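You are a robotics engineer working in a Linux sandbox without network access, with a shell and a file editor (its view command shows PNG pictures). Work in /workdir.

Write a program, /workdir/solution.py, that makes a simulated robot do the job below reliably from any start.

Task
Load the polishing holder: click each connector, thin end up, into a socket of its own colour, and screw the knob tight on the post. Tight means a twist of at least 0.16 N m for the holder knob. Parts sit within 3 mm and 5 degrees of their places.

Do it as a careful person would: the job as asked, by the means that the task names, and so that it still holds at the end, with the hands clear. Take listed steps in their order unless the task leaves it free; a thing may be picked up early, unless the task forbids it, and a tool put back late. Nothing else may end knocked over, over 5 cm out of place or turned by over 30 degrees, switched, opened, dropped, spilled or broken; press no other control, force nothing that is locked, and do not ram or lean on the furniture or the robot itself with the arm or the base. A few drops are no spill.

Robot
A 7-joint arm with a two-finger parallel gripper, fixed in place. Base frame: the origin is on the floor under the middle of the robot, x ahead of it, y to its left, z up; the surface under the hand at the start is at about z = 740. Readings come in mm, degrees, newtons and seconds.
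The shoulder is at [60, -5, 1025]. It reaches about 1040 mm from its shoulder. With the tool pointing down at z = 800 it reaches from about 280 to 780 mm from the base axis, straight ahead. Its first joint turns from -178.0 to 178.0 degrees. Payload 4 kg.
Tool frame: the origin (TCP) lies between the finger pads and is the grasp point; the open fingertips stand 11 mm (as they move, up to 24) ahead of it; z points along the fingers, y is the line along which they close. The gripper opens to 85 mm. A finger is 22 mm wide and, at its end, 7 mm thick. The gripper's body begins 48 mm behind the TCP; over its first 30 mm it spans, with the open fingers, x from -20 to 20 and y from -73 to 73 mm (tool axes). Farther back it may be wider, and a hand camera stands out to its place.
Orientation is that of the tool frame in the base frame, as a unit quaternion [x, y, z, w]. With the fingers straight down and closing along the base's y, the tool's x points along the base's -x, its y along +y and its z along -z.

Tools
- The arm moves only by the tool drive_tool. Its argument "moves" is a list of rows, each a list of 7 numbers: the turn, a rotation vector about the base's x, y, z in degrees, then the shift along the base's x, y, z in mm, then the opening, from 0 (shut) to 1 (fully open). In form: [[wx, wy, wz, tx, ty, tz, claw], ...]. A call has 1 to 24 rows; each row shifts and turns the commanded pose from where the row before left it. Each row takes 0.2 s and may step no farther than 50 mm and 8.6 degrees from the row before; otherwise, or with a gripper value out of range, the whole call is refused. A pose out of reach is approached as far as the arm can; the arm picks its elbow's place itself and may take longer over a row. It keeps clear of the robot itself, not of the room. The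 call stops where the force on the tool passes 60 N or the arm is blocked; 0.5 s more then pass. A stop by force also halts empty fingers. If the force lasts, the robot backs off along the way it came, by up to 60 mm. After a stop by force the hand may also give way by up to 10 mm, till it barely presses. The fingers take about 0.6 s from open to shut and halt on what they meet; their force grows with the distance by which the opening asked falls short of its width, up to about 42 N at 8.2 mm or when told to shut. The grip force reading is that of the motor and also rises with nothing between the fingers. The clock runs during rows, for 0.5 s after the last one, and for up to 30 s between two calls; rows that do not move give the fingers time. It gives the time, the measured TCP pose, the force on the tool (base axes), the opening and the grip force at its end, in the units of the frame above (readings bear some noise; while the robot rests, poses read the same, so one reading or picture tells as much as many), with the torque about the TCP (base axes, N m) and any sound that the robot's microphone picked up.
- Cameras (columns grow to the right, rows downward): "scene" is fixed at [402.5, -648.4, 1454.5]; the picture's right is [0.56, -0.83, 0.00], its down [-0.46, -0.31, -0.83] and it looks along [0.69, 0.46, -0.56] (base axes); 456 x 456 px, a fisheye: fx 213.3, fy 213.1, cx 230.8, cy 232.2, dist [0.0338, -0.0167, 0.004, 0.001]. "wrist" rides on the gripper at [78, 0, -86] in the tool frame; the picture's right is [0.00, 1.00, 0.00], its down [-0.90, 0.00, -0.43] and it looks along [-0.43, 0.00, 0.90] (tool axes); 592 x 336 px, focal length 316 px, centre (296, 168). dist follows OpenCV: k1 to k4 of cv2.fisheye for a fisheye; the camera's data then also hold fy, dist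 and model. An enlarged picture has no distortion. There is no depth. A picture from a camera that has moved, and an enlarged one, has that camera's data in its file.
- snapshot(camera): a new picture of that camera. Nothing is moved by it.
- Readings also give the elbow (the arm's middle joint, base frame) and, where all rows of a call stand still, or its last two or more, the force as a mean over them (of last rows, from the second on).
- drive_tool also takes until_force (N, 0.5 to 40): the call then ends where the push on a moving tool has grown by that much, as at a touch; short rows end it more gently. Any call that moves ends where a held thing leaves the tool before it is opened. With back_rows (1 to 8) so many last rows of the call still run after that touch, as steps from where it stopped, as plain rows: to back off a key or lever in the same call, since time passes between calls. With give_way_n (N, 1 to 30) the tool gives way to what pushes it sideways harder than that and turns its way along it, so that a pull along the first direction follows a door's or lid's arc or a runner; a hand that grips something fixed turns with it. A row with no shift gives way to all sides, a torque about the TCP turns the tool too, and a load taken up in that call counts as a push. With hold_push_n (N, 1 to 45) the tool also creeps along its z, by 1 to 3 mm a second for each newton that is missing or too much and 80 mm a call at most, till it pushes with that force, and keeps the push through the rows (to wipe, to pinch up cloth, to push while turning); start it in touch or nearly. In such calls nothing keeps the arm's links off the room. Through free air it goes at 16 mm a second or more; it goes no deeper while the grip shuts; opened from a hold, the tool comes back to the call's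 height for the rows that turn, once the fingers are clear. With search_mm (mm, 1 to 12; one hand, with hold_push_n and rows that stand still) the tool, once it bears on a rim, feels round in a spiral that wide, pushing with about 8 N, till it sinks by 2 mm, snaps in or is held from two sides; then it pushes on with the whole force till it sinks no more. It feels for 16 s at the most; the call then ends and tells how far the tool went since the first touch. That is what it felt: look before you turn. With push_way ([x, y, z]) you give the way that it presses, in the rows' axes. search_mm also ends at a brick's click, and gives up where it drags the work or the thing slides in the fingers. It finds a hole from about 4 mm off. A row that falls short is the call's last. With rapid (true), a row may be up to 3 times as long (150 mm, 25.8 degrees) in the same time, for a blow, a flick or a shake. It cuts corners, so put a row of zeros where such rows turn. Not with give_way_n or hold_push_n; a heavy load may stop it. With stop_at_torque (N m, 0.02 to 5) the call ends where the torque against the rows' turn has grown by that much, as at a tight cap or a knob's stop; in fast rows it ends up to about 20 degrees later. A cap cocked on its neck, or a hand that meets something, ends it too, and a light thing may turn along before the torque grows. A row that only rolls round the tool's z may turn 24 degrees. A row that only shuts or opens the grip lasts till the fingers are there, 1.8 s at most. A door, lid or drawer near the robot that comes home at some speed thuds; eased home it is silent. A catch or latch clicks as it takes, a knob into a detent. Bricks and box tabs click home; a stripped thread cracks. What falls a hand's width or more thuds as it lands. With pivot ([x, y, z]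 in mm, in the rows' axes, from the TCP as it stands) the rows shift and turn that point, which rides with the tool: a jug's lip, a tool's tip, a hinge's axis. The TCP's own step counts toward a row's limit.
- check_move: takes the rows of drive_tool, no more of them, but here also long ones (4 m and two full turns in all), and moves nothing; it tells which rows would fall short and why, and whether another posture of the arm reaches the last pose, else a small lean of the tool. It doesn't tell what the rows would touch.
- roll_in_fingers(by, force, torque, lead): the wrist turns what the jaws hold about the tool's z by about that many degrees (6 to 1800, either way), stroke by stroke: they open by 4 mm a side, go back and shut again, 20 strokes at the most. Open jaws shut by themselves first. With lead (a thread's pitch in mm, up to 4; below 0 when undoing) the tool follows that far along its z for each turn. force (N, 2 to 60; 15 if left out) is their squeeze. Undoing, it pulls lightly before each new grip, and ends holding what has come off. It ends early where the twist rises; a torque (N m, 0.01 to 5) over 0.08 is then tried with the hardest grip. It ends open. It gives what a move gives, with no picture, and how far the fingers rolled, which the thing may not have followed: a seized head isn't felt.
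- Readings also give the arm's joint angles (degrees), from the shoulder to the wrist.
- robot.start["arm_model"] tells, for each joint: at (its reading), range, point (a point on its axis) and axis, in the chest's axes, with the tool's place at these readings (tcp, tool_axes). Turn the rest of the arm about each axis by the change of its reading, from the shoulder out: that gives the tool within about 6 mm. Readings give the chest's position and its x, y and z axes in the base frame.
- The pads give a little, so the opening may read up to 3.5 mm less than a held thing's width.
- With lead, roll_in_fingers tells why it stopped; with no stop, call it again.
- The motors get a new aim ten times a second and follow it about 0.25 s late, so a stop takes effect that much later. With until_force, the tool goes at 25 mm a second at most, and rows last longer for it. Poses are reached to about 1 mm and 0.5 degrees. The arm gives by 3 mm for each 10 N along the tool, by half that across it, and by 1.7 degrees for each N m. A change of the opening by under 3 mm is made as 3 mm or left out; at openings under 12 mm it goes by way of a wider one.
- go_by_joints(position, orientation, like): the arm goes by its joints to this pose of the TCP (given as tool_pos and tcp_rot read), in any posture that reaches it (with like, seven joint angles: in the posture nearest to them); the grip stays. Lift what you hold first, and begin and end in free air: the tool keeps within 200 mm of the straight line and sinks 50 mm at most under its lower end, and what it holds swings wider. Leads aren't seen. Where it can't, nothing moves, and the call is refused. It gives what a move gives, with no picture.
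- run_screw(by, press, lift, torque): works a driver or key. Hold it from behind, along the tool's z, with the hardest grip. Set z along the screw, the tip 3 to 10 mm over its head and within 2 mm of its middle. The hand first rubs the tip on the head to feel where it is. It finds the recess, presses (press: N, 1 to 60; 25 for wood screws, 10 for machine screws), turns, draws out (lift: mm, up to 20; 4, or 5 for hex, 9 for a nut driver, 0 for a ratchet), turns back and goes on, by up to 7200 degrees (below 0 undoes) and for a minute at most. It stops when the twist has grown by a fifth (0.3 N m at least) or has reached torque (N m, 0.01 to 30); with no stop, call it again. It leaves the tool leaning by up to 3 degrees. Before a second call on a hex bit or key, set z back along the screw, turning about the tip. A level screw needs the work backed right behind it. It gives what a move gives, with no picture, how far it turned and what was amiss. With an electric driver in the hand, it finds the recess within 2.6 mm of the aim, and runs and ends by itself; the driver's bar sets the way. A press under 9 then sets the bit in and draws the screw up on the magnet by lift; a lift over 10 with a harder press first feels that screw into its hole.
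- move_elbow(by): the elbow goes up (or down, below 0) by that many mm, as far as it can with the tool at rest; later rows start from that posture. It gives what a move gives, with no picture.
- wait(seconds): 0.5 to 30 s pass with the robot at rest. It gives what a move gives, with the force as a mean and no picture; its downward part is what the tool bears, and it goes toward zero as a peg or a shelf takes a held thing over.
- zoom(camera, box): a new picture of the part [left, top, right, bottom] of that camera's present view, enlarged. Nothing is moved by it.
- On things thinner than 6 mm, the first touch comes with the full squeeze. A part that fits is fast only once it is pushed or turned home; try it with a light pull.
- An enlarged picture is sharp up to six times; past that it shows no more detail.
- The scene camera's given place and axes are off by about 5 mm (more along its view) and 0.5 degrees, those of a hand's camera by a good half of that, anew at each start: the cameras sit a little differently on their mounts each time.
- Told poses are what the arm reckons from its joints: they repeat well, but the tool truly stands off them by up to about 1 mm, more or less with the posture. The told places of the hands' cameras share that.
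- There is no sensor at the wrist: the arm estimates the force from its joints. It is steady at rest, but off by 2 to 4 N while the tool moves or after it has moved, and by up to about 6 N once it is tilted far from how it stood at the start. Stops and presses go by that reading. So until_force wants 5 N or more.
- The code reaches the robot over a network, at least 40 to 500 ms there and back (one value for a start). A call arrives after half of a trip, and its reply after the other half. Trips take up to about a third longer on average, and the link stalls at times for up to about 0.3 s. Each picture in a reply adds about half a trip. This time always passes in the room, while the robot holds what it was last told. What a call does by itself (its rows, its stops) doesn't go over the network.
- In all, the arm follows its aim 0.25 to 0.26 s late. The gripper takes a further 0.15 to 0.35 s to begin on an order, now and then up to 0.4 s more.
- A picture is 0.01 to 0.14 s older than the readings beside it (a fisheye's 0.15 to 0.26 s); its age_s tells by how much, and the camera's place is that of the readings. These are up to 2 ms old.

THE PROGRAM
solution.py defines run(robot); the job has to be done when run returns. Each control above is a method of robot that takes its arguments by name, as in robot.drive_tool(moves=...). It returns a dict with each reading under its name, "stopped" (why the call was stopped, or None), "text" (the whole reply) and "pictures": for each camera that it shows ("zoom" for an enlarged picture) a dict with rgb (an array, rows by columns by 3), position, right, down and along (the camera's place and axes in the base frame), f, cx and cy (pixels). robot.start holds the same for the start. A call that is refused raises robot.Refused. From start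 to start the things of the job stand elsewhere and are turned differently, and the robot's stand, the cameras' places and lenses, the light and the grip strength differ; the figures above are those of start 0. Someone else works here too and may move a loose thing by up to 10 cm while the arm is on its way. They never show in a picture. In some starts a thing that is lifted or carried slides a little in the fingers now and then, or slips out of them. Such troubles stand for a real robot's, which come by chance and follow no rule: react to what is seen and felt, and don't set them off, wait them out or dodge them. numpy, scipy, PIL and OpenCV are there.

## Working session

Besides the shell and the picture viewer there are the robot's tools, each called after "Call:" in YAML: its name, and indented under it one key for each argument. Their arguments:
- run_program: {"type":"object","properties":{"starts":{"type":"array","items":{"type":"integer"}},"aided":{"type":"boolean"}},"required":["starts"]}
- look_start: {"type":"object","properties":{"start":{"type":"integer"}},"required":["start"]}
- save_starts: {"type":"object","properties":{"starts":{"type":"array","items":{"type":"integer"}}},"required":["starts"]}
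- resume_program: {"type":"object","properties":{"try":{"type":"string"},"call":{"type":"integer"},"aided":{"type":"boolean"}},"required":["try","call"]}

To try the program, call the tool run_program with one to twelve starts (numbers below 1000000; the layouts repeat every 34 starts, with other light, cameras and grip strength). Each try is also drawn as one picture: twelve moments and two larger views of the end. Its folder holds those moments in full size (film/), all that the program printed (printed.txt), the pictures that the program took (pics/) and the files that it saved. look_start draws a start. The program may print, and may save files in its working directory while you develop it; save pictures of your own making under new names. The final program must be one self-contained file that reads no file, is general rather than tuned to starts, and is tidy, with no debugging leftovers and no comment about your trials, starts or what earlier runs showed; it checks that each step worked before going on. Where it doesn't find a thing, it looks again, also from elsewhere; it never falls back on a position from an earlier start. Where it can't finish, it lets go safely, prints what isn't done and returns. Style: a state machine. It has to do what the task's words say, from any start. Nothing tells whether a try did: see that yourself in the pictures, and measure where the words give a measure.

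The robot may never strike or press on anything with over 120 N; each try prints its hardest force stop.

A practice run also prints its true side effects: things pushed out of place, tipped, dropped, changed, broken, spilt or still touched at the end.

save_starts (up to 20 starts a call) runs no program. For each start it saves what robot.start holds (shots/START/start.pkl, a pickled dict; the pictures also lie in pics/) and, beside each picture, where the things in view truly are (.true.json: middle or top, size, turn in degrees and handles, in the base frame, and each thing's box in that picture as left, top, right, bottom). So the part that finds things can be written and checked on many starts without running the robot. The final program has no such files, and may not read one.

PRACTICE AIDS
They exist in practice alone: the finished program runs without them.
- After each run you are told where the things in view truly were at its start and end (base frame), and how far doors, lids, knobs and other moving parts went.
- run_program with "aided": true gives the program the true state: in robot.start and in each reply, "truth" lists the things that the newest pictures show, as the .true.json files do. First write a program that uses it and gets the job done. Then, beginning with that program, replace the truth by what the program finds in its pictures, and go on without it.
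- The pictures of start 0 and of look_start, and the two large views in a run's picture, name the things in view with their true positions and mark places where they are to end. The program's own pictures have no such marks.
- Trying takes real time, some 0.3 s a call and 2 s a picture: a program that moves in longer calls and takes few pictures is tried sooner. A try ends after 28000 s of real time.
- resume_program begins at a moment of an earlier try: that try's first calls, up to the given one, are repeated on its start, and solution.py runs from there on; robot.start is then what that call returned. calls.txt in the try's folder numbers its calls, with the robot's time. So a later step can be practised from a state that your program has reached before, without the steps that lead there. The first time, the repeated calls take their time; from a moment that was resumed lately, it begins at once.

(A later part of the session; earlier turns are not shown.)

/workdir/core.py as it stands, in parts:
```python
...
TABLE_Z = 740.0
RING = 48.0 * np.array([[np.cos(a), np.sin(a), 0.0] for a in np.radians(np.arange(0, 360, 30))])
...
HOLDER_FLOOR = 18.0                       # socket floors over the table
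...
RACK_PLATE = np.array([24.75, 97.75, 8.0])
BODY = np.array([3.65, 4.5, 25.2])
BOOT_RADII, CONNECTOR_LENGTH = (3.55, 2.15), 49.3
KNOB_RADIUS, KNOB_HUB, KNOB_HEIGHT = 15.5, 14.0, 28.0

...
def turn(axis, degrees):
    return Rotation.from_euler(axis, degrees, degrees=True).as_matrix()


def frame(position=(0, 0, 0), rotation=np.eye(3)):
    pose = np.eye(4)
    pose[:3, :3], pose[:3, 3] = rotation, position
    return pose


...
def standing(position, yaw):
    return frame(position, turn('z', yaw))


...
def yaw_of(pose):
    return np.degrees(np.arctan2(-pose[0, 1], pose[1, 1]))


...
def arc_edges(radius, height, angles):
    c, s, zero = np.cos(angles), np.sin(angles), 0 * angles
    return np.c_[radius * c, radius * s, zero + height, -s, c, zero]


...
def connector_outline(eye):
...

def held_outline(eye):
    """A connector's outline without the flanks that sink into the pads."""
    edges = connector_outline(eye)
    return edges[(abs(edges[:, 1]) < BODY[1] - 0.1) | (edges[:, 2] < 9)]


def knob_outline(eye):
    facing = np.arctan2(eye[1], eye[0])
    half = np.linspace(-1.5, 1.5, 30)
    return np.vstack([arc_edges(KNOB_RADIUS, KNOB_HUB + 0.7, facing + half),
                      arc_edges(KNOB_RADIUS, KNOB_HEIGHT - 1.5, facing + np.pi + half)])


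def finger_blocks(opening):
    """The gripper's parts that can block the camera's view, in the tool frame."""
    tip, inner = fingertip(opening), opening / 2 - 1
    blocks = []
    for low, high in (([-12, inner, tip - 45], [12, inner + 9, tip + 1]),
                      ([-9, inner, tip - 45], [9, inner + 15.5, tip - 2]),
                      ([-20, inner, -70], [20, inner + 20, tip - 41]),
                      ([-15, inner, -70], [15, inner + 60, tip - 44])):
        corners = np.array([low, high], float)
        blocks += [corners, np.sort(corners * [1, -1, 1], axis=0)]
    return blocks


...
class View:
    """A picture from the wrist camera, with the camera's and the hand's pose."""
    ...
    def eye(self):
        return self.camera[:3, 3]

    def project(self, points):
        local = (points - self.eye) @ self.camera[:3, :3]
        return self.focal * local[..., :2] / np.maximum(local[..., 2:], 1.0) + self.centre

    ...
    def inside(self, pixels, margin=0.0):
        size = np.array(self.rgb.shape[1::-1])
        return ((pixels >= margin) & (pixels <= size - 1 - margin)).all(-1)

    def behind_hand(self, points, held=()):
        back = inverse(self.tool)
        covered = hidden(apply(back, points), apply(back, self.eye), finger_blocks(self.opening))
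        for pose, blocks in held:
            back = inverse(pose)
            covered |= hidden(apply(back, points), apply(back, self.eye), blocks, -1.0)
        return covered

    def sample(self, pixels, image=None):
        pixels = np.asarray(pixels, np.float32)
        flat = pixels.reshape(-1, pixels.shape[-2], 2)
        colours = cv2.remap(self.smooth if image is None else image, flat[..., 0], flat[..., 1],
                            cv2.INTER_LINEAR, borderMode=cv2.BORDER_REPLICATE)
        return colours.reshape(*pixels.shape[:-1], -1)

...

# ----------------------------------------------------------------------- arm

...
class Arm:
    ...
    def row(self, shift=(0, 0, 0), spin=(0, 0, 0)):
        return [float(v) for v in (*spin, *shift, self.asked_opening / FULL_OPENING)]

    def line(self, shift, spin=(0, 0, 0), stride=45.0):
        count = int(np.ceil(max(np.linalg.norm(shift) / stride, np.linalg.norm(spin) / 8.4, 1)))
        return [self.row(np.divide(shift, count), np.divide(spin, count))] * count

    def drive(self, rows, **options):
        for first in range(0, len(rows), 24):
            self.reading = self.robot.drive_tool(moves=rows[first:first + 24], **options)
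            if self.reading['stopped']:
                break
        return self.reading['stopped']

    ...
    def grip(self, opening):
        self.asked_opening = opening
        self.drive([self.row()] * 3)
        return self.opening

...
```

View /workdir/v/a.png

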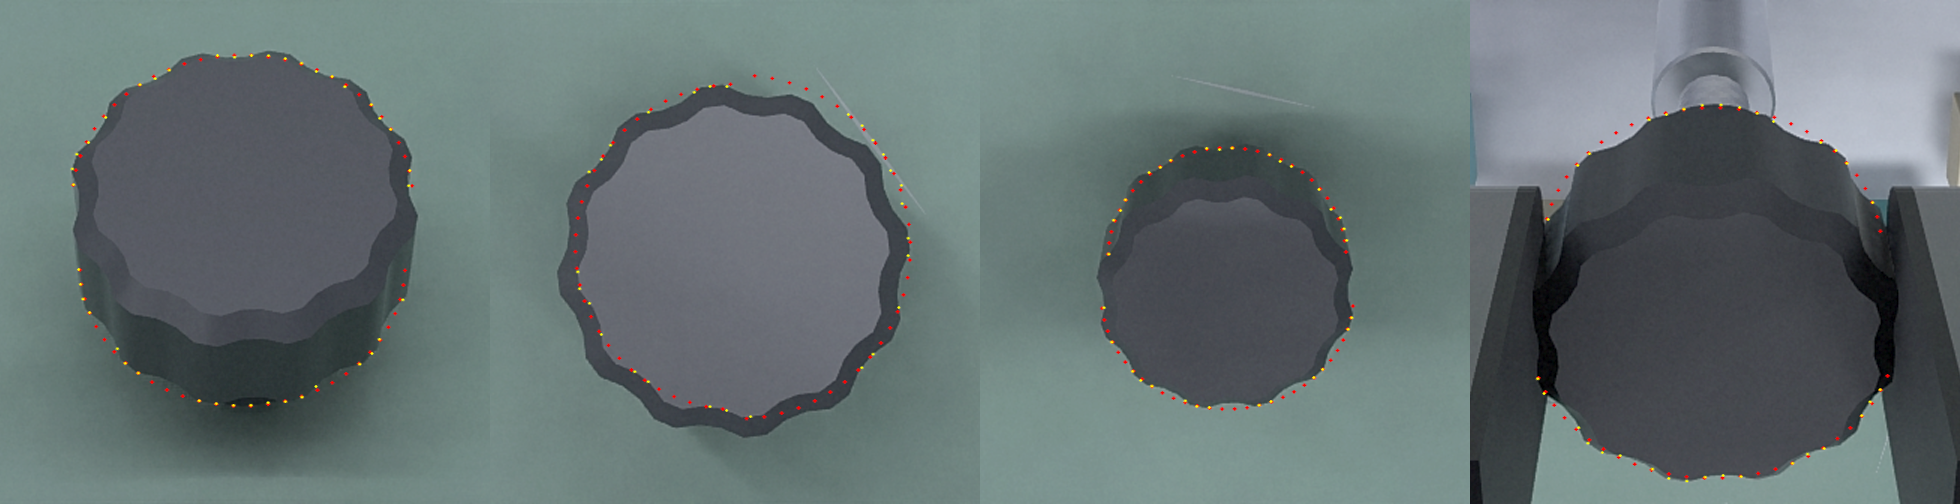

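```bash
cd /workdir; tail -9 runs/010_start11/calls.txt; cp runs/010_start11/state.pkl state11.pkl
cat >> expbase.py <<'E'
def resumed(robot):
    if 'wrist' not in robot.start.get('pictures',{}):
        r=robot.wait(seconds=.5); r['pictures']=robot.snapshot(camera='wrist')['pictures']; robot.start=r
    a=Arm(robot); a.asked_opening=a.opening; return a
E
cat > exp4.py <<'E'
def run(robot):
    a=resumed(robot)
    def st(t):
        r=a.reading; print(t,'yaw %.1f'%yaw_of(a.tool),r['tool_pos'],'F',a.force,'T',r['wrist_torque'],'g',r['grip_width'],'j7',r['joint angles'][6],[l[:70] for l in r['text'].split('\n') if 'heard' in l or 'stopped' in l])
    def truth(): print([(t['centre'][2],t['yaw']) for t in robot.zoom(camera='wrist',box=[148,100,444,268])['truth'] if t['name'] in('holder knob','polishing holder')])
    a.drive(a.line((0,0,0),(0,0,90))+[a.row()]*2); st('back')
    for k in range(3): a.drive([a.row(spin=(0,0,-2)),a.row(),a.row()]); st('free')
    a.grip(0); st('grip'); truth()
    for k in range(24):
        a.drive([a.row(spin=(0,0,-(1 if k<6 else 3))),a.row(),a.row()]); st('turn')
        if k%4==3: truth()
        if k in(7,13): a.grip(40); st('open'); a.grip(0); st('shut')
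    a.grip(45); st('open'); truth()
E
cat core.py expbase.py exp4.py > solution.py
```

```text
25 39.6 s drive_tool
26 40.8 s drive_tool
27 104.8 s roll_in_fingers
28 104.9 s zoom
29 165.8 s roll_in_fingers
30 166.0 s zoom
31 221.7 s roll_in_fingers
32 221.8 s zoom
33 223.1 s drive_tool
```

Call:
resume_program:
  try: "runs/010_start11"
  call: 31
  aided: true

```text
start 11: the program ran to its end; ended at 271 s after 44 calls; force stops 0; side effects: none; picture: runs/011_start11/film.png
truly, at the start (base frame, mm): polishing holder middle [659.0, 72.0, 772.0], turned -86.0 degrees; blue connector middle [700.0, 234.0, 772.0], turned -75.0 degrees; beige connector middle [530.0, -40.0, 772.0], turned -109.0 degrees; teal connector middle [667.0, 358.0, 772.0], turned -75.0 degrees; blue connector middle [510.0, -101.0, 772.0], turned -109.0 degrees; beige connector middle [675.0, 327.0, 772.0], turned -75.0 degrees; teal connector middle [708.0, 204.0, 772.0], turned -75.0 degrees; blue connector middle [489.0, -161.0, 772.0], turned -109.0 degrees; beige connector middle [683.0, 296.0, 772.0], turned -75.0 degrees; teal connector middle [520.0, -70.0, 772.0], turned -109.0 degrees; blue connector middle [692.0, 265.0, 772.0], turned -75.0 degrees; beige connector middle [499.0, -131.0, 772.0], turned -109.0 degrees; teal connector middle [541.0, -10.0, 772.0], turned -109.0 degrees; holder knob middle [647.0, -159.0, 754.0], turned 111.0 degrees; connector rack middle [515.0, -85.0, 748.0], turned -109.0 degrees; connector rack middle [688.0, 281.0, 748.0], turned -75.0 degrees
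truly, at the end (base frame, mm): polishing holder middle [659.0, 72.0, 772.0], turned -86.0 degrees; blue connector middle [700.0, 234.0, 772.0], turned -75.0 degrees; beige connector middle [530.0, -40.0, 772.0], turned -109.0 degrees; teal connector middle [667.0, 358.0, 772.0], turned -75.0 degrees; beige connector middle [675.0, 327.0, 772.0], turned -75.0 degrees; teal connector middle [708.0, 204.0, 772.0], turned -75.0 degrees; beige connector middle [683.0, 296.0, 772.0], turned -75.0 degrees; blue connector middle [692.0, 265.0, 772.0], turned -75.0 degrees; teal connector middle [541.0, -10.0, 772.0], turned -109.0 degrees; holder knob middle [659.0, 72.0, 808.0], turned 116.0 degrees; connector rack middle [688.0, 281.0, 748.0], turned -75.0 degrees; leaflet middle [895.0, 100.0, 873.0], turned -98.0 degrees; connector rack middle [515.0, -85.0, 748.0], turned -109.0 degrees
49] g 31.7 j7 -33.7 []
turn yaw 147.7 [658.2, 72.6, 837.9] F [ 0.67  1.04 -0.6 ] T [-0.24, 0.1, 0.91] g 31.7 j7 -35.5 []
turn yaw 144.8 [658.3, 72.6, 837.9] F [ 0.26  0.88 -1.54] T [-0.19, 0.04, 1.09] g 31.7 j7 -38.0 []
[(772.0, -86.0), (808.0, 116.0)]
open yaw 143.3 [658.2, 72.6, 837.9] F [ 0.43  1.2  -1.32] T [-0.16, 0.13, 0.18] g 40.3 j7 -39.4 []
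shut yaw 143.3 [658.2, 72.6, 838.0] F [ 0.56  1.4  -1.03] T [-0.14, 0.12, 0.18] g 31.7 j7 -39.4 []
turn yaw 141.6 [658.2, 72.7, 838.0] F [ 0.37  1.05 -1.21] T [-0.24, 0.18, 0.78] g 32.0 j7 -40.8 []
turn yaw 138.3 [658.2, 72.7, 838.0] F [ 0.3   1.15 -1.48] T [-0.21, 0.14, 0.66] g 32.0 j7 -43.7 []
turn yaw 135.4 [658.3, 72.6, 838.0] F [ 0.7   0.78 -1.06] T [-0.12, 0.2, 0.62] g 32.0 j7 -46.2 []
turn yaw 132.1 [658.3, 72.6, 838.0] F [ 0.54  0.64 -1.35] T [-0.12, 0.22, 0.51] g 31.7 j7 -49.0 []
[(772.0, -86.0), (808.0, 116.0)]
turn yaw 129.4 [658.3, 72.6, 838.0] F [-0.19  0.23 -0.93] T [-0.14, 0.14, 0.64] g 31.7 j7 -51.3 []
turn yaw 126.4 [658.3, 72.7, 838.0] F [-0.46  0.24 -1.18] T [-0.22, 0.06, 0.78] g 31.2 j7 -54.0 []
open yaw 125.4 [658.2, 72.3, 837.8] F [-0.26  0.81 -1.37] T [-0.16, 0.14, 0.08] g 40.3 j7 -54.8 []
shut yaw 125.4 [658.4, 72.5, 837.9] F [ 0.41  1.13 -1.57] T [-0.16, 0.12, 0.07] g 31.7 j7 -54.8 []
turn yaw 123.7 [658.2, 72.8, 837.9] F [-0.85  0.33 -1.26] T [-0.1, 0.04, 0.9] g 31.7 j7 -56.4 []
turn yaw 120.4 [658.4, 72.5, 837.9] F [-0.34  0.27 -1.2 ] T [-0.14, -0.02, 0.79] g 32.0 j7 -59.2 []
[(772.0, -86.0), (808.0, 116.0)]
turn yaw 117.5 [658.4, 72.5, 837.9] F [ 0.4   1.3  -0.54] T [-0.29, 0.15, 0.71] g 32.0 j7 -61.8 []
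turn yaw 114.3 [658.4, 72.5, 837.9] F [-0.67  1.06 -0.48] T [-0.32, -0.04, 0.68] g 32.0 j7 -64.5 []
turn yaw 111.3 [658.4, 72.4, 838.0] F [-0.61  0.28 -0.61] T [-0.28, -0.02, 0.66] g 32.0 j7 -67.1 []
turn yaw 108.3 [658.5, 72.3, 838.0] F [-0.95 -0.39 -0.28] T [-0.12, -0.14, 0.67] g 31.7 j7 -69.8 []
[(772.0, -86.0), (808.0, 116.0)]
turn yaw 105.5 [658.3, 72.7, 838.0] F [-0.86 -1.05 -1.43] T [-0.08, -0.05, 0.73] g 31.2 j7 -72.1 []
turn yaw 102.8 [658.4, 72.6, 838.0] F [-0.97 -0.74 -1.35] T [-0.06, -0.07, 0.86] g 31.7 j7 -74.5 []
turn yaw 99.8 [658.3, 72.8, 838.0] F [-1.43  0.   -2.17] T [-0.11, -0.18, 1.05] g 31.7 j7 -77.2 []
turn yaw 96.2 [658.4, 73.1, 837.9] F [-0.94 -0.01 -1.79] T [-0.09, -0.09, 0.88] g 32.0 j7 -80.4 []
[(772.0, -86.0), (808.0, 116.0)]
open yaw 95.1 [658.5, 72.3, 837.2] F [-1.14  0.49 -2.04] T [-0.07, -0.16, 0.33] g 45.2 j7 -81.2 []
[(772.0, -86.0), (808.0, 116.0)]
```

```bash
cd /workdir; head -15 runs/011_start11/printed.txt | cut -c1-150; grep -c heard runs/011_start11/printed.txt
```

```text
back yaw 161.4 [658.3, 72.3, 837.8] F [-1.43  1.65 -0.13] T [-0.16, -0.06, 0.14] g 47.3 j7 -23.7 []
free yaw 159.1 [658.4, 72.1, 837.9] F [-1.59  0.86 -0.64] T [-0.07, -0.06, 0.12] g 47.3 j7 -25.6 []
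free yaw 157.5 [658.4, 72.0, 837.9] F [-1.89  1.1  -0.46] T [-0.12, -0.06, 0.07] g 47.3 j7 -27.0 []
free yaw 155.6 [658.4, 72.0, 837.9] F [-1.71  0.95 -0.32] T [-0.07, -0.1, 0.1] g 47.3 j7 -28.6 []
grip yaw 155.2 [658.2, 72.6, 837.9] F [-1.16  0.69  0.11] T [0.02, -0.07, 0.1] g 31.7 j7 -29.0 []
[(772.0, -86.0), (808.0, 123.0)]
turn yaw 154.7 [658.2, 72.6, 837.9] F [-0.95  0.3   0.07] T [0.02, -0.1, 0.41] g 31.7 j7 -29.5 []
turn yaw 153.7 [658.2, 72.6, 837.9] F [-0.77  0.8   0.44] T [-0.09, -0.01, 0.48] g 31.7 j7 -30.3 []
turn yaw 152.9 [658.2, 72.6, 837.9] F [-0.48  0.97  0.28] T [-0.1, 0.01, 0.48] g 31.7 j7 -31.1 []
turn yaw 151.9 [658.2, 72.6, 837.9] F [-0.52  1.03  0.23] T [-0.15, -0.03, 0.51] g 31.7 j7 -31.9 []
[(772.0, -86.0), (808.0, 119.0)]
turn yaw 150.8 [658.2, 72.6, 837.9] F [-0.56  0.8   0.31] T [-0.14, -0.01, 0.46] g 31.7 j7 -32.8 []
turn yaw 149.8 [658.2, 72.6, 837.9] F [-0.26  0.42 -0.37] T [-0.15, 0.0, 0.49] g 31.7 j7 -33.7 []
turn yaw 147.7 [658.2, 72.6, 837.9] F [ 0.67  1.04 -0.6 ] T [-0.24, 0.1, 0.91] g 31.7 j7 -35.5 []
turn yaw 144.8 [658.3, 72.6, 837.9] F [ 0.26  0.88 -1.54] T [-0.19, 0.04, 1.09] g 31.7 j7 -38.0 []
0
```

```bash
cd /workdir
python3 - <<'E'
s=open('core.py').read()
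s=s.replace("KNOB_RADIUS, KNOB_HUB, KNOB_HEIGHT = 15.5, 14.0, 28.0","KNOB_RADIUS, KNOB_FLUTE = 15.35, 0.55\nKNOB_HUB, KNOB_HEIGHT = 14.5, 28.0")
a=s.index("def held_outline"); b=s.index("def finger_blocks")
s=s[:a]+'''def held_outline(eye):
    """What shows of a connector between the pads: its bevelled foot and its boot."""
    foot = [[BODY[0], y, 1.5, 0, 1, 0] for y in np.linspace(-3, 3, 12)]
    sides = [[BODY[0] - 0.3, y * (BODY[1] - 0.15), z, 0, 0, 1] for y in (-1, 1) for z in (3.5, 5, 6.5)]
    edges = connector_outline(eye)
    return np.vstack([foot, sides, edges[edges[:, 2] > BODY[2] + 1]])


def knob_outline(eye):
    angles = np.radians(np.arange(0, 360, 3.75))
    radii = KNOB_RADIUS + KNOB_FLUTE * np.cos(12 * angles)
    facing = np.cos(angles) * eye[0] + np.sin(angles) * eye[1] > KNOB_RADIUS
    return arc_edges(radii, np.where(facing, KNOB_HUB, KNOB_HEIGHT - 2), angles)


'''+s[b:]
a=s.index("# ----------------------------------------------------------------------- arm")
s=s[:a]+'''# Colours as (log green/red, log blue/green) under white light.
HUES = {'blue': (0.55, 0.75), 'teal': (0.75, 0.0), 'beige': (-0.12, -0.27),
        'grey': (0.0, 0.0), 'table': (0.27, -0.16)}
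COLOURS = ('blue', 'beige', 'teal')


def hue(rgb):
    return np.diff(np.log(np.asarray(rgb, np.float32) + 4), axis=-1)


def name_hues(hues, names=tuple(HUES)):
    distances = np.linalg.norm(hues[..., None, :] - np.array([HUES[name] for name in names]), axis=-1)
    return np.array(names)[distances.argmin(-1)]


class TopView:
    """A picture redrawn as a map of a level plane, for finding parts anywhere in it."""

    CELL = 2.0

    def __init__(self, view, height):
        x, y = np.meshgrid(np.arange(250, 960, self.CELL), np.arange(-480, 600, self.CELL), indexing='ij')
        points = np.stack([x, y, 0 * x + height], -1)
        rows, columns = np.nonzero(view.inside(view.project(points)))
        self.points = points[rows.min():rows.max() + 1, columns.min():columns.max() + 1]
        pixels = view.project(self.points)
        covered = view.behind_hand(self.points.reshape(-1, 3)).reshape(pixels.shape[:2])
        self.seen = (view.inside(pixels) & ~covered).astype(np.float32)
        rgb = view.sample(pixels)
        hues, light = hue(rgb), np.log(rgb.mean(-1) + 4)
        table = self.seen > 0
        for width in (0.4, 0.2, 0.1):
            table_hue = np.median(hues[table], axis=0)
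            table = (self.seen > 0) & (np.linalg.norm(hues - table_hue, axis=-1) < width)
        self.hues = hues - table_hue + HUES['table']
        self.light = light - np.median(light[table])
        self.names = name_hues(self.hues)
        self.table = (np.linalg.norm(hues - table_hue, axis=-1) < 0.13) & (abs(self.light + 0.15) < 0.65)
        self.dark = ~self.table & (self.light < 0.05) & ((self.names == 'grey') | (self.light < -0.8))

    def share(self, feature, region, yaw, reach):
        """For each place, the share of a region around it, turned by yaw, that has a feature."""
        steps = np.arange(-reach, reach + 1e-6, self.CELL)
        grid = np.stack(np.meshgrid(steps, steps, indexing='ij'), -1) @ turn('z', yaw)[:2, :2]
        kernel = region(grid[..., 0], grid[..., 1]).astype(np.float32)
        kernel /= kernel.sum()
        total, seen = (cv2.filter2D(image, -1, kernel, borderType=cv2.BORDER_CONSTANT)
                       for image in (feature * self.seen, self.seen))
        return total / np.maximum(seen, 0.75)

    def peaks(self, score, yaws, least, apart):
        """Poses at which score(yaw) peaks, best first."""
        scores = np.array([score(yaw) for yaw in yaws])
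        best, found = scores.max(0), []
        while best.max() > least:
            cell = np.unravel_index(best.argmax(), best.shape)
            found.append((self.points[cell], yaws[scores[:, cell[0], cell[1]].argmax()], best.max()))
            best[np.linalg.norm(self.points - self.points[cell], axis=-1) < apart] = 0
        return found


def spot_holders(view):
    top = TopView(view, TABLE_Z + HOLDER_FLOOR + 5)
    coloured = np.isin(top.names, ('blue', 'teal')) & (top.light > -1.2)

    def sockets(x, y):
        return np.any([np.maximum(abs(x - a), abs(y - b)) < 7 for a, b, _ in RING], axis=0)

    def plate(x, y):
        return (np.maximum(abs(x), abs(y)) < 61) & (abs(x) + abs(y) < 108)

    def around(x, y):
        return abs(np.maximum(abs(x), abs(y)) - 78) < 5

    def score(yaw):
        ring = top.share(coloured, sockets, yaw, 62)
        ring -= top.share(coloured, lambda x, y: plate(x, y) & ~sockets(x, y), yaw, 80)
        shape = top.share(~top.table, plate, yaw, 80) * top.share(top.table, around, yaw, 110)
        return shape * np.clip(ring, 0, 1)

    return [(standing(place - [0, 0, 5], yaw), value)
            for place, yaw, value in top.peaks(score, np.arange(-45, 45, 3.0), 0.08, 100)]


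def spot_racks(view):
    top = TopView(view, TABLE_Z + RACK_PLATE[2] - 2)

    def plate(x, y):
        return (abs(abs(x) - 17) < 6) & (abs(y) < 96)

    def sides(x, y):
        return (abs(abs(x) - 33) < 4) & (abs(y) < 96)

    def ends(x, y):
        return (abs(x) < 24) & (abs(abs(y) - 106) < 5)

    def score(yaw):
        border = 0.7 * top.share(top.table, sides, yaw, 106) + 0.3 * top.share(top.table, ends, yaw, 114)
        return top.share(top.dark, plate, yaw, 102) * border

    return [(standing(place + [0, 0, 2], yaw), value)
            for place, yaw, value in top.peaks(score, np.arange(-90, 90, 3.0), 0.35, 60)]


def spot_knobs(view):
    top = TopView(view, TABLE_Z + 21)

    def score(yaw):
        return (top.share(top.dark, lambda x, y: np.hypot(x, y) < 15, yaw, 16) ** 2
                * top.share(top.table, lambda x, y: abs(np.hypot(x, y) - 24) < 4, yaw, 28))

    return [(standing(place - [0, 0, 21], yaw), value) for place, yaw, value in top.peaks(score, [0.0], 0.3, 30)]


'''+s[a:]
open('core.py','w').write(s)
E
cat > t_spot.py <<'E'
import pickle,json,time,sys
exec(open('core.py').read())
np.set_printoptions(precision=1,suppress=True)
for s in range(36):
    d=pickle.load(open(f'shots/{s}/start.pkl','rb'))
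    T=[t for k in(s,s+34,s-34) if 0<=k<36 for c in('scene','wrist') for t in json.load(open(f'shots/{k}/pics/000_{c}.true.json'))['things']]
    v=View(d['pictures']['wrist'],np.eye(4),frame(d['tool_pos'],Rotation.from_quat(d['tcp_rot']).as_matrix()),85)
    out=f'{s}:'; t0=time.time()
    for name,fn in(('polishing holder',spot_holders),('connector rack',spot_racks),('holder knob',spot_knobs)):
        tt={tuple(t['centre']):t for t in T if t['name']==name}; F=fn(v); out+=' | '
        used=set()
        for p,val in F:
            e=[(np.hypot(*(p[:2,3]-c[:2])),c) for c in tt]; dd,c=min(e) if e else (999,None)
            if dd<40: used.add(c); out+=f' ok({val:.2f},{dd:.0f}mm,{(yaw_of(p)-tt[c]["yaw"]-90+90)%180-90 if name!="holder knob" else 0:.0f})'
            else: out+=f' ??({val:.2f},{p[0,3]:.0f},{p[1,3]:.0f})'
        for c in tt:
            P=np.array([c],float)
            if c not in used and v.inside(v.project(P),10)[0] and not v.behind_hand(P)[0]: out+=' MISS'
    print(out)
print(time.time()-t0)
E
python3 t_spot.py
```

```text
0: |  ok(0.56,7mm,0) |  ok(0.77,6mm,0) ??(0.46,568,-100) ??(0.45,502,2) |  ??(0.51,562,-124) ??(0.48,476,4) ??(0.42,814,318) ??(0.36,618,-10) ??(0.33,520,-62) ??(0.33,502,-36) ??(0.30,536,-88)
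1: |  ok(0.58,2mm,-1) |  ok(0.54,8mm,0) ??(0.45,662,310) ??(0.43,570,-60) ??(0.37,600,-184) MISS |  ??(0.56,640,274) ??(0.53,542,-32) ??(0.40,578,-184) ??(0.32,562,-124) ??(0.32,548,-62) ??(0.31,556,-92) ??(0.30,570,-154) ??(0.30,634,318)
2: |  ok(0.58,10mm,0) |  ok(0.75,6mm,0) ??(0.45,676,-190) ??(0.44,660,-70) |  ??(0.49,634,-56) ??(0.48,660,-212) ??(0.33,642,-104) ??(0.32,646,-134) MISS
3: |  ok(0.57,2mm,0) |  ok(0.75,3mm,-1) ??(0.46,570,320) ??(0.46,572,200) |  ??(0.63,712,-134) ??(0.51,550,336) ??(0.49,554,184) ??(0.31,550,272) ??(0.31,552,214) ??(0.30,550,302)
4: |  |  ??(0.63,662,-198) ??(0.45,654,-258) |  ok(0.76,11mm,0) ??(0.58,586,106) ??(0.52,626,-278) ??(0.34,636,-190) ??(0.30,632,-226)
5: |  ok(0.48,2mm,-1) |  ok(0.74,2mm,1) ok(0.71,4mm,1) ??(0.48,570,212) ??(0.46,600,332) ??(0.44,564,-72) ??(0.43,582,-192) |  ok(0.75,4mm,0) ??(0.40,584,340) ??(0.40,548,190) ??(0.39,568,-200) ??(0.37,542,-46)
6: |  ok(0.36,1mm,0) |  ok(1.00,2mm,0) ok(0.94,2mm,1) ??(0.58,412,-78) ??(0.57,408,162) ??(0.56,432,42) ??(0.52,416,282) ??(0.41,420,102) |  ok(0.88,4mm,0) ??(0.43,400,-92) ??(0.39,394,132) ??(0.33,422,62) ??(0.31,414,18)
7: |  ok(0.46,6mm,0) |  ok(0.82,2mm,-2) ??(0.52,452,-24) ??(0.50,560,280) ??(0.50,492,380) ??(0.35,458,36) |  ok(0.74,12mm,0) ??(0.45,650,440) ??(0.43,446,28) ??(0.36,554,260) ??(0.35,470,384) ??(0.34,686,440)
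8: |  ok(0.59,2mm,1) |  ok(0.78,1mm,-1) ok(0.74,3mm,-1) ??(0.47,560,-28) ??(0.46,582,92) ??(0.45,692,290) ??(0.44,628,392) |  ok(0.75,1mm,0) ??(0.54,682,262) ??(0.51,600,396) ??(0.49,538,-36) ??(0.38,566,120) ??(0.34,628,350) ??(0.31,550,38) ??(0.31,556,70) ??(0.30,644,324) ??(0.30,544,6) ??(0.30,658,296)
9: |  |  ok(0.72,1mm,-1) ??(0.45,492,-20) ??(0.44,482,432) ??(0.36,526,320) ??(0.35,466,36) |  ??(0.56,508,300) ??(0.54,446,48) ??(0.54,450,446) ??(0.40,596,216) ??(0.31,454,14) ??(0.31,464,408) ??(0.31,530,228) ??(0.30,482,364) ??(0.30,494,334)
10: |  ok(0.50,6mm,0) |  ok(0.85,6mm,-1) ??(0.52,528,-264) ??(0.50,600,-166) |  ok(0.89,6mm,0) ??(0.54,506,96) ??(0.38,502,-272) ??(0.37,592,-144) ??(0.37,490,128)
11: |  ok(0.43,4mm,-1) |  ok(0.92,3mm,1) ok(0.61,17mm,-3) ??(0.57,492,-144) ??(0.56,532,-28) ??(0.44,674,326) |  ok(0.93,5mm,0) ??(0.46,644,342) ??(0.41,678,210) ??(0.35,476,-148) ??(0.32,524,-2) ??(0.30,654,300) ??(0.30,666,254)
12: |  |  ??(0.64,664,192) ??(0.44,664,252) ??(0.36,592,132) |  ??(0.57,640,274) ??(0.34,752,98) ??(0.31,636,222) ??(0.30,636,192)
13: |  ok(0.54,2mm,-1) |  ok(0.72,3mm,-2) ??(0.42,600,308) ??(0.40,530,210) |  ??(0.48,588,332) ??(0.46,502,204) ??(0.31,528,244) ??(0.30,562,294)
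14: |  ok(0.56,4mm,0) |  ok(0.77,2mm,1) ??(0.67,638,-132) ??(0.50,544,264) ??(0.47,578,380) ??(0.44,620,-190) ??(0.38,654,-74) |  ok(0.87,2mm,0) ??(0.52,594,-196) ??(0.40,628,-84) ??(0.36,562,386) ??(0.34,520,242) ??(0.34,616,-124) ??(0.30,606,-154)
15: |  ok(0.56,3mm,1) |  ok(0.97,1mm,0) ??(0.65,614,390) ??(0.57,530,136) ??(0.55,474,28) ??(0.43,606,330) |  ok(0.81,5mm,0) ??(0.46,592,310) ??(0.42,472,10)
16: |  |  ok(0.79,2mm,1) ??(0.47,592,196) ??(0.47,600,-96) ??(0.46,642,308) |  ok(0.76,1mm,0) ??(0.52,578,-40) ??(0.46,628,330) ??(0.45,562,188) ??(0.33,578,-74) ??(0.30,584,232)
17: |  ok(0.19,6mm,-2) |  ok(0.86,2mm,-2) ??(0.59,658,294) ??(0.52,524,-52) ??(0.50,524,68) ??(0.36,668,234) |  ok(0.87,8mm,0) ??(0.54,648,198) ??(0.46,508,-74) ??(0.42,504,78) ??(0.34,506,2) ??(0.32,642,228) ??(0.32,632,308) ??(0.30,636,270) ??(0.30,504,38)
18: |  ok(0.49,1mm,-1) |  ok(0.71,1mm,0) ok(0.46,3mm,2) ??(0.43,600,-116) |  ok(0.89,3mm,0) ??(0.69,660,434) ??(0.53,654,272) ??(0.52,606,32) ??(0.50,574,-124) ??(0.34,656,316) ??(0.33,594,-18) ??(0.32,588,-52) ??(0.31,578,-92)
19: |  ok(0.47,8mm,1) |  ok(0.84,4mm,1) ??(0.50,574,-290) ??(0.41,596,-170) |  ok(0.74,13mm,0) ??(0.60,544,88) ??(0.43,554,-300) ??(0.42,578,-152) ??(0.32,564,-226) ??(0.31,570,-196)
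20: |  |  ok(0.72,3mm,0) ??(0.43,558,370) ??(0.37,568,250) ??(0.35,594,-86) ??(0.35,536,-62) |  ok(0.71,2mm,0) ??(0.56,522,-24) ??(0.52,536,384) ??(0.51,544,232) ??(0.34,508,-68) ??(0.31,538,330) ??(0.31,540,298) ??(0.30,540,262)
21: |  ok(0.40,3mm,0) |  ok(0.75,1mm,-1) ??(0.50,548,356) |  ??(0.54,502,2) ??(0.51,526,374) ??(0.49,520,220) ??(0.35,486,-34) ??(0.31,522,264) ??(0.31,524,326)
22: |  ok(0.21,4mm,0) |  ok(0.74,4mm,0) ??(0.50,702,-150) ??(0.44,706,-270) |  ok(0.78,4mm,0) ??(0.55,670,122) ??(0.50,684,-284) ??(0.46,682,-134) ??(0.36,656,150) ??(0.34,682,-176) ??(0.33,682,-206) ??(0.30,682,-252)
23: |  ok(0.55,4mm,1) |  ok(0.71,5mm,-1) ??(0.50,720,286) ??(0.45,548,-32) ??(0.43,592,-144) ??(0.36,322,-68) ??(0.36,322,-8) ??(0.36,322,52) ??(0.36,322,112) ??(0.36,322,172) ??(0.36,322,232) ??(0.36,322,292) ??(0.36,322,352) |  ??(0.56,716,230) ??(0.47,520,-8) ok(0.46,5mm,0) ??(0.44,580,-154) ??(0.36,680,300) ??(0.32,556,-100) ??(0.30,700,256) ??(0.30,540,-62)
24: |  ok(0.48,4mm,-1) |  ok(0.87,1mm,2) ??(0.59,484,-84) ??(0.43,532,184) |  ok(0.92,1mm,0) ??(0.49,522,148) ??(0.41,480,-104) ??(0.39,454,52)
25: |  ok(0.52,1mm,-1) |  ok(0.77,1mm,1) ??(0.69,640,-276) ??(0.52,660,268) ??(0.45,646,148) ??(0.45,618,-220) |  ok(0.82,3mm,0) ??(0.52,636,282) ??(0.48,624,128) ??(0.47,594,-192) ??(0.30,612,-252) ??(0.30,632,238) ??(0.30,630,204)
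26: |  ok(0.26,4mm,0) |  ok(0.67,5mm,0) ??(0.45,620,-258) ??(0.37,566,-150) |  ok(0.92,1mm,0) ??(0.67,598,116) ??(0.53,604,-282) ??(0.40,556,-166) ??(0.33,568,-196) ??(0.31,590,-254)
27: |  ok(0.23,7mm,-1) |  ok(0.80,5mm,0) ??(0.50,568,-156) ??(0.41,640,-56) |  ok(0.84,8mm,0) ??(0.41,542,-162) ??(0.36,630,-42) ??(0.35,654,-268)
28: |  ok(0.12,3mm,0) |  ok(0.78,3mm,0) ok(0.61,16mm,-1) ??(0.46,552,-214) ??(0.46,602,-102) ??(0.37,556,238) |  ok(0.90,2mm,0) ??(0.51,538,218) ??(0.42,526,-218) ??(0.39,590,-74) ??(0.36,500,300) ??(0.32,558,-148) ??(0.31,544,-178) ??(0.31,570,-118) ??(0.30,514,268)
29: |  |  ok(0.70,4mm,-1) ??(0.44,550,-14) ??(0.43,276,150) ??(0.43,276,210) ??(0.43,276,270) ??(0.42,616,412) ??(0.41,276,330) ??(0.41,674,306) ??(0.40,276,390) ??(0.39,276,450) ??(0.38,276,510) |  ??(0.54,548,32) ??(0.54,656,286) ??(0.54,582,422) ??(0.41,512,-18) ??(0.30,612,366) ??(0.30,638,318) ??(0.30,528,8) ??(0.30,596,394)
30: |  ok(0.21,2mm,2) |  ok(0.67,4mm,-2) ??(0.56,588,156) ??(0.44,634,268) |  ??(0.61,596,-138) ??(0.54,620,294) ??(0.42,562,156) ??(0.36,578,-68) ??(0.31,590,224) ??(0.31,578,196) ??(0.31,604,260)
31: |  |  ??(0.71,608,354) ??(0.55,462,20) ??(0.43,612,414) ??(0.37,456,122) ??(0.35,602,294) |  ??(0.57,572,280) ??(0.56,436,112) ??(0.56,586,432) ??(0.34,438,16) ??(0.34,436,52) ??(0.32,436,82) ??(0.30,572,310) ??(0.30,578,372)
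32: |  ok(0.53,1mm,1) |  ok(0.98,1mm,0) ??(0.59,470,-2) ??(0.54,484,120) |  ok(0.86,4mm,0) ??(0.38,478,-30) ??(0.31,468,126)
33: |  ok(0.46,3mm,-1) |  ok(0.92,1mm,-2) ??(0.55,554,-164) ??(0.55,510,-52) |  ok(0.87,1mm,0) ??(0.39,548,-184) ??(0.36,490,-42)
34: |  ok(0.37,5mm,0) |  ok(0.94,8mm,0) ok(0.94,4mm,0) ??(0.58,596,340) ??(0.57,580,-92) ??(0.56,512,12) ??(0.55,656,444) |  ok(0.87,6mm,0) ??(0.38,572,316) ??(0.32,492,28)
35: |  ok(0.54,11mm,-1) |  ok(0.76,5mm,0) ??(0.46,604,-182) ??(0.44,578,-62) |  ok(0.84,5mm,0) ??(0.60,654,268) ??(0.48,588,-204) ??(0.45,552,-50) ??(0.33,562,-96) ??(0.32,570,-126) ??(0.30,576,-158)
3.7180404663085938
```

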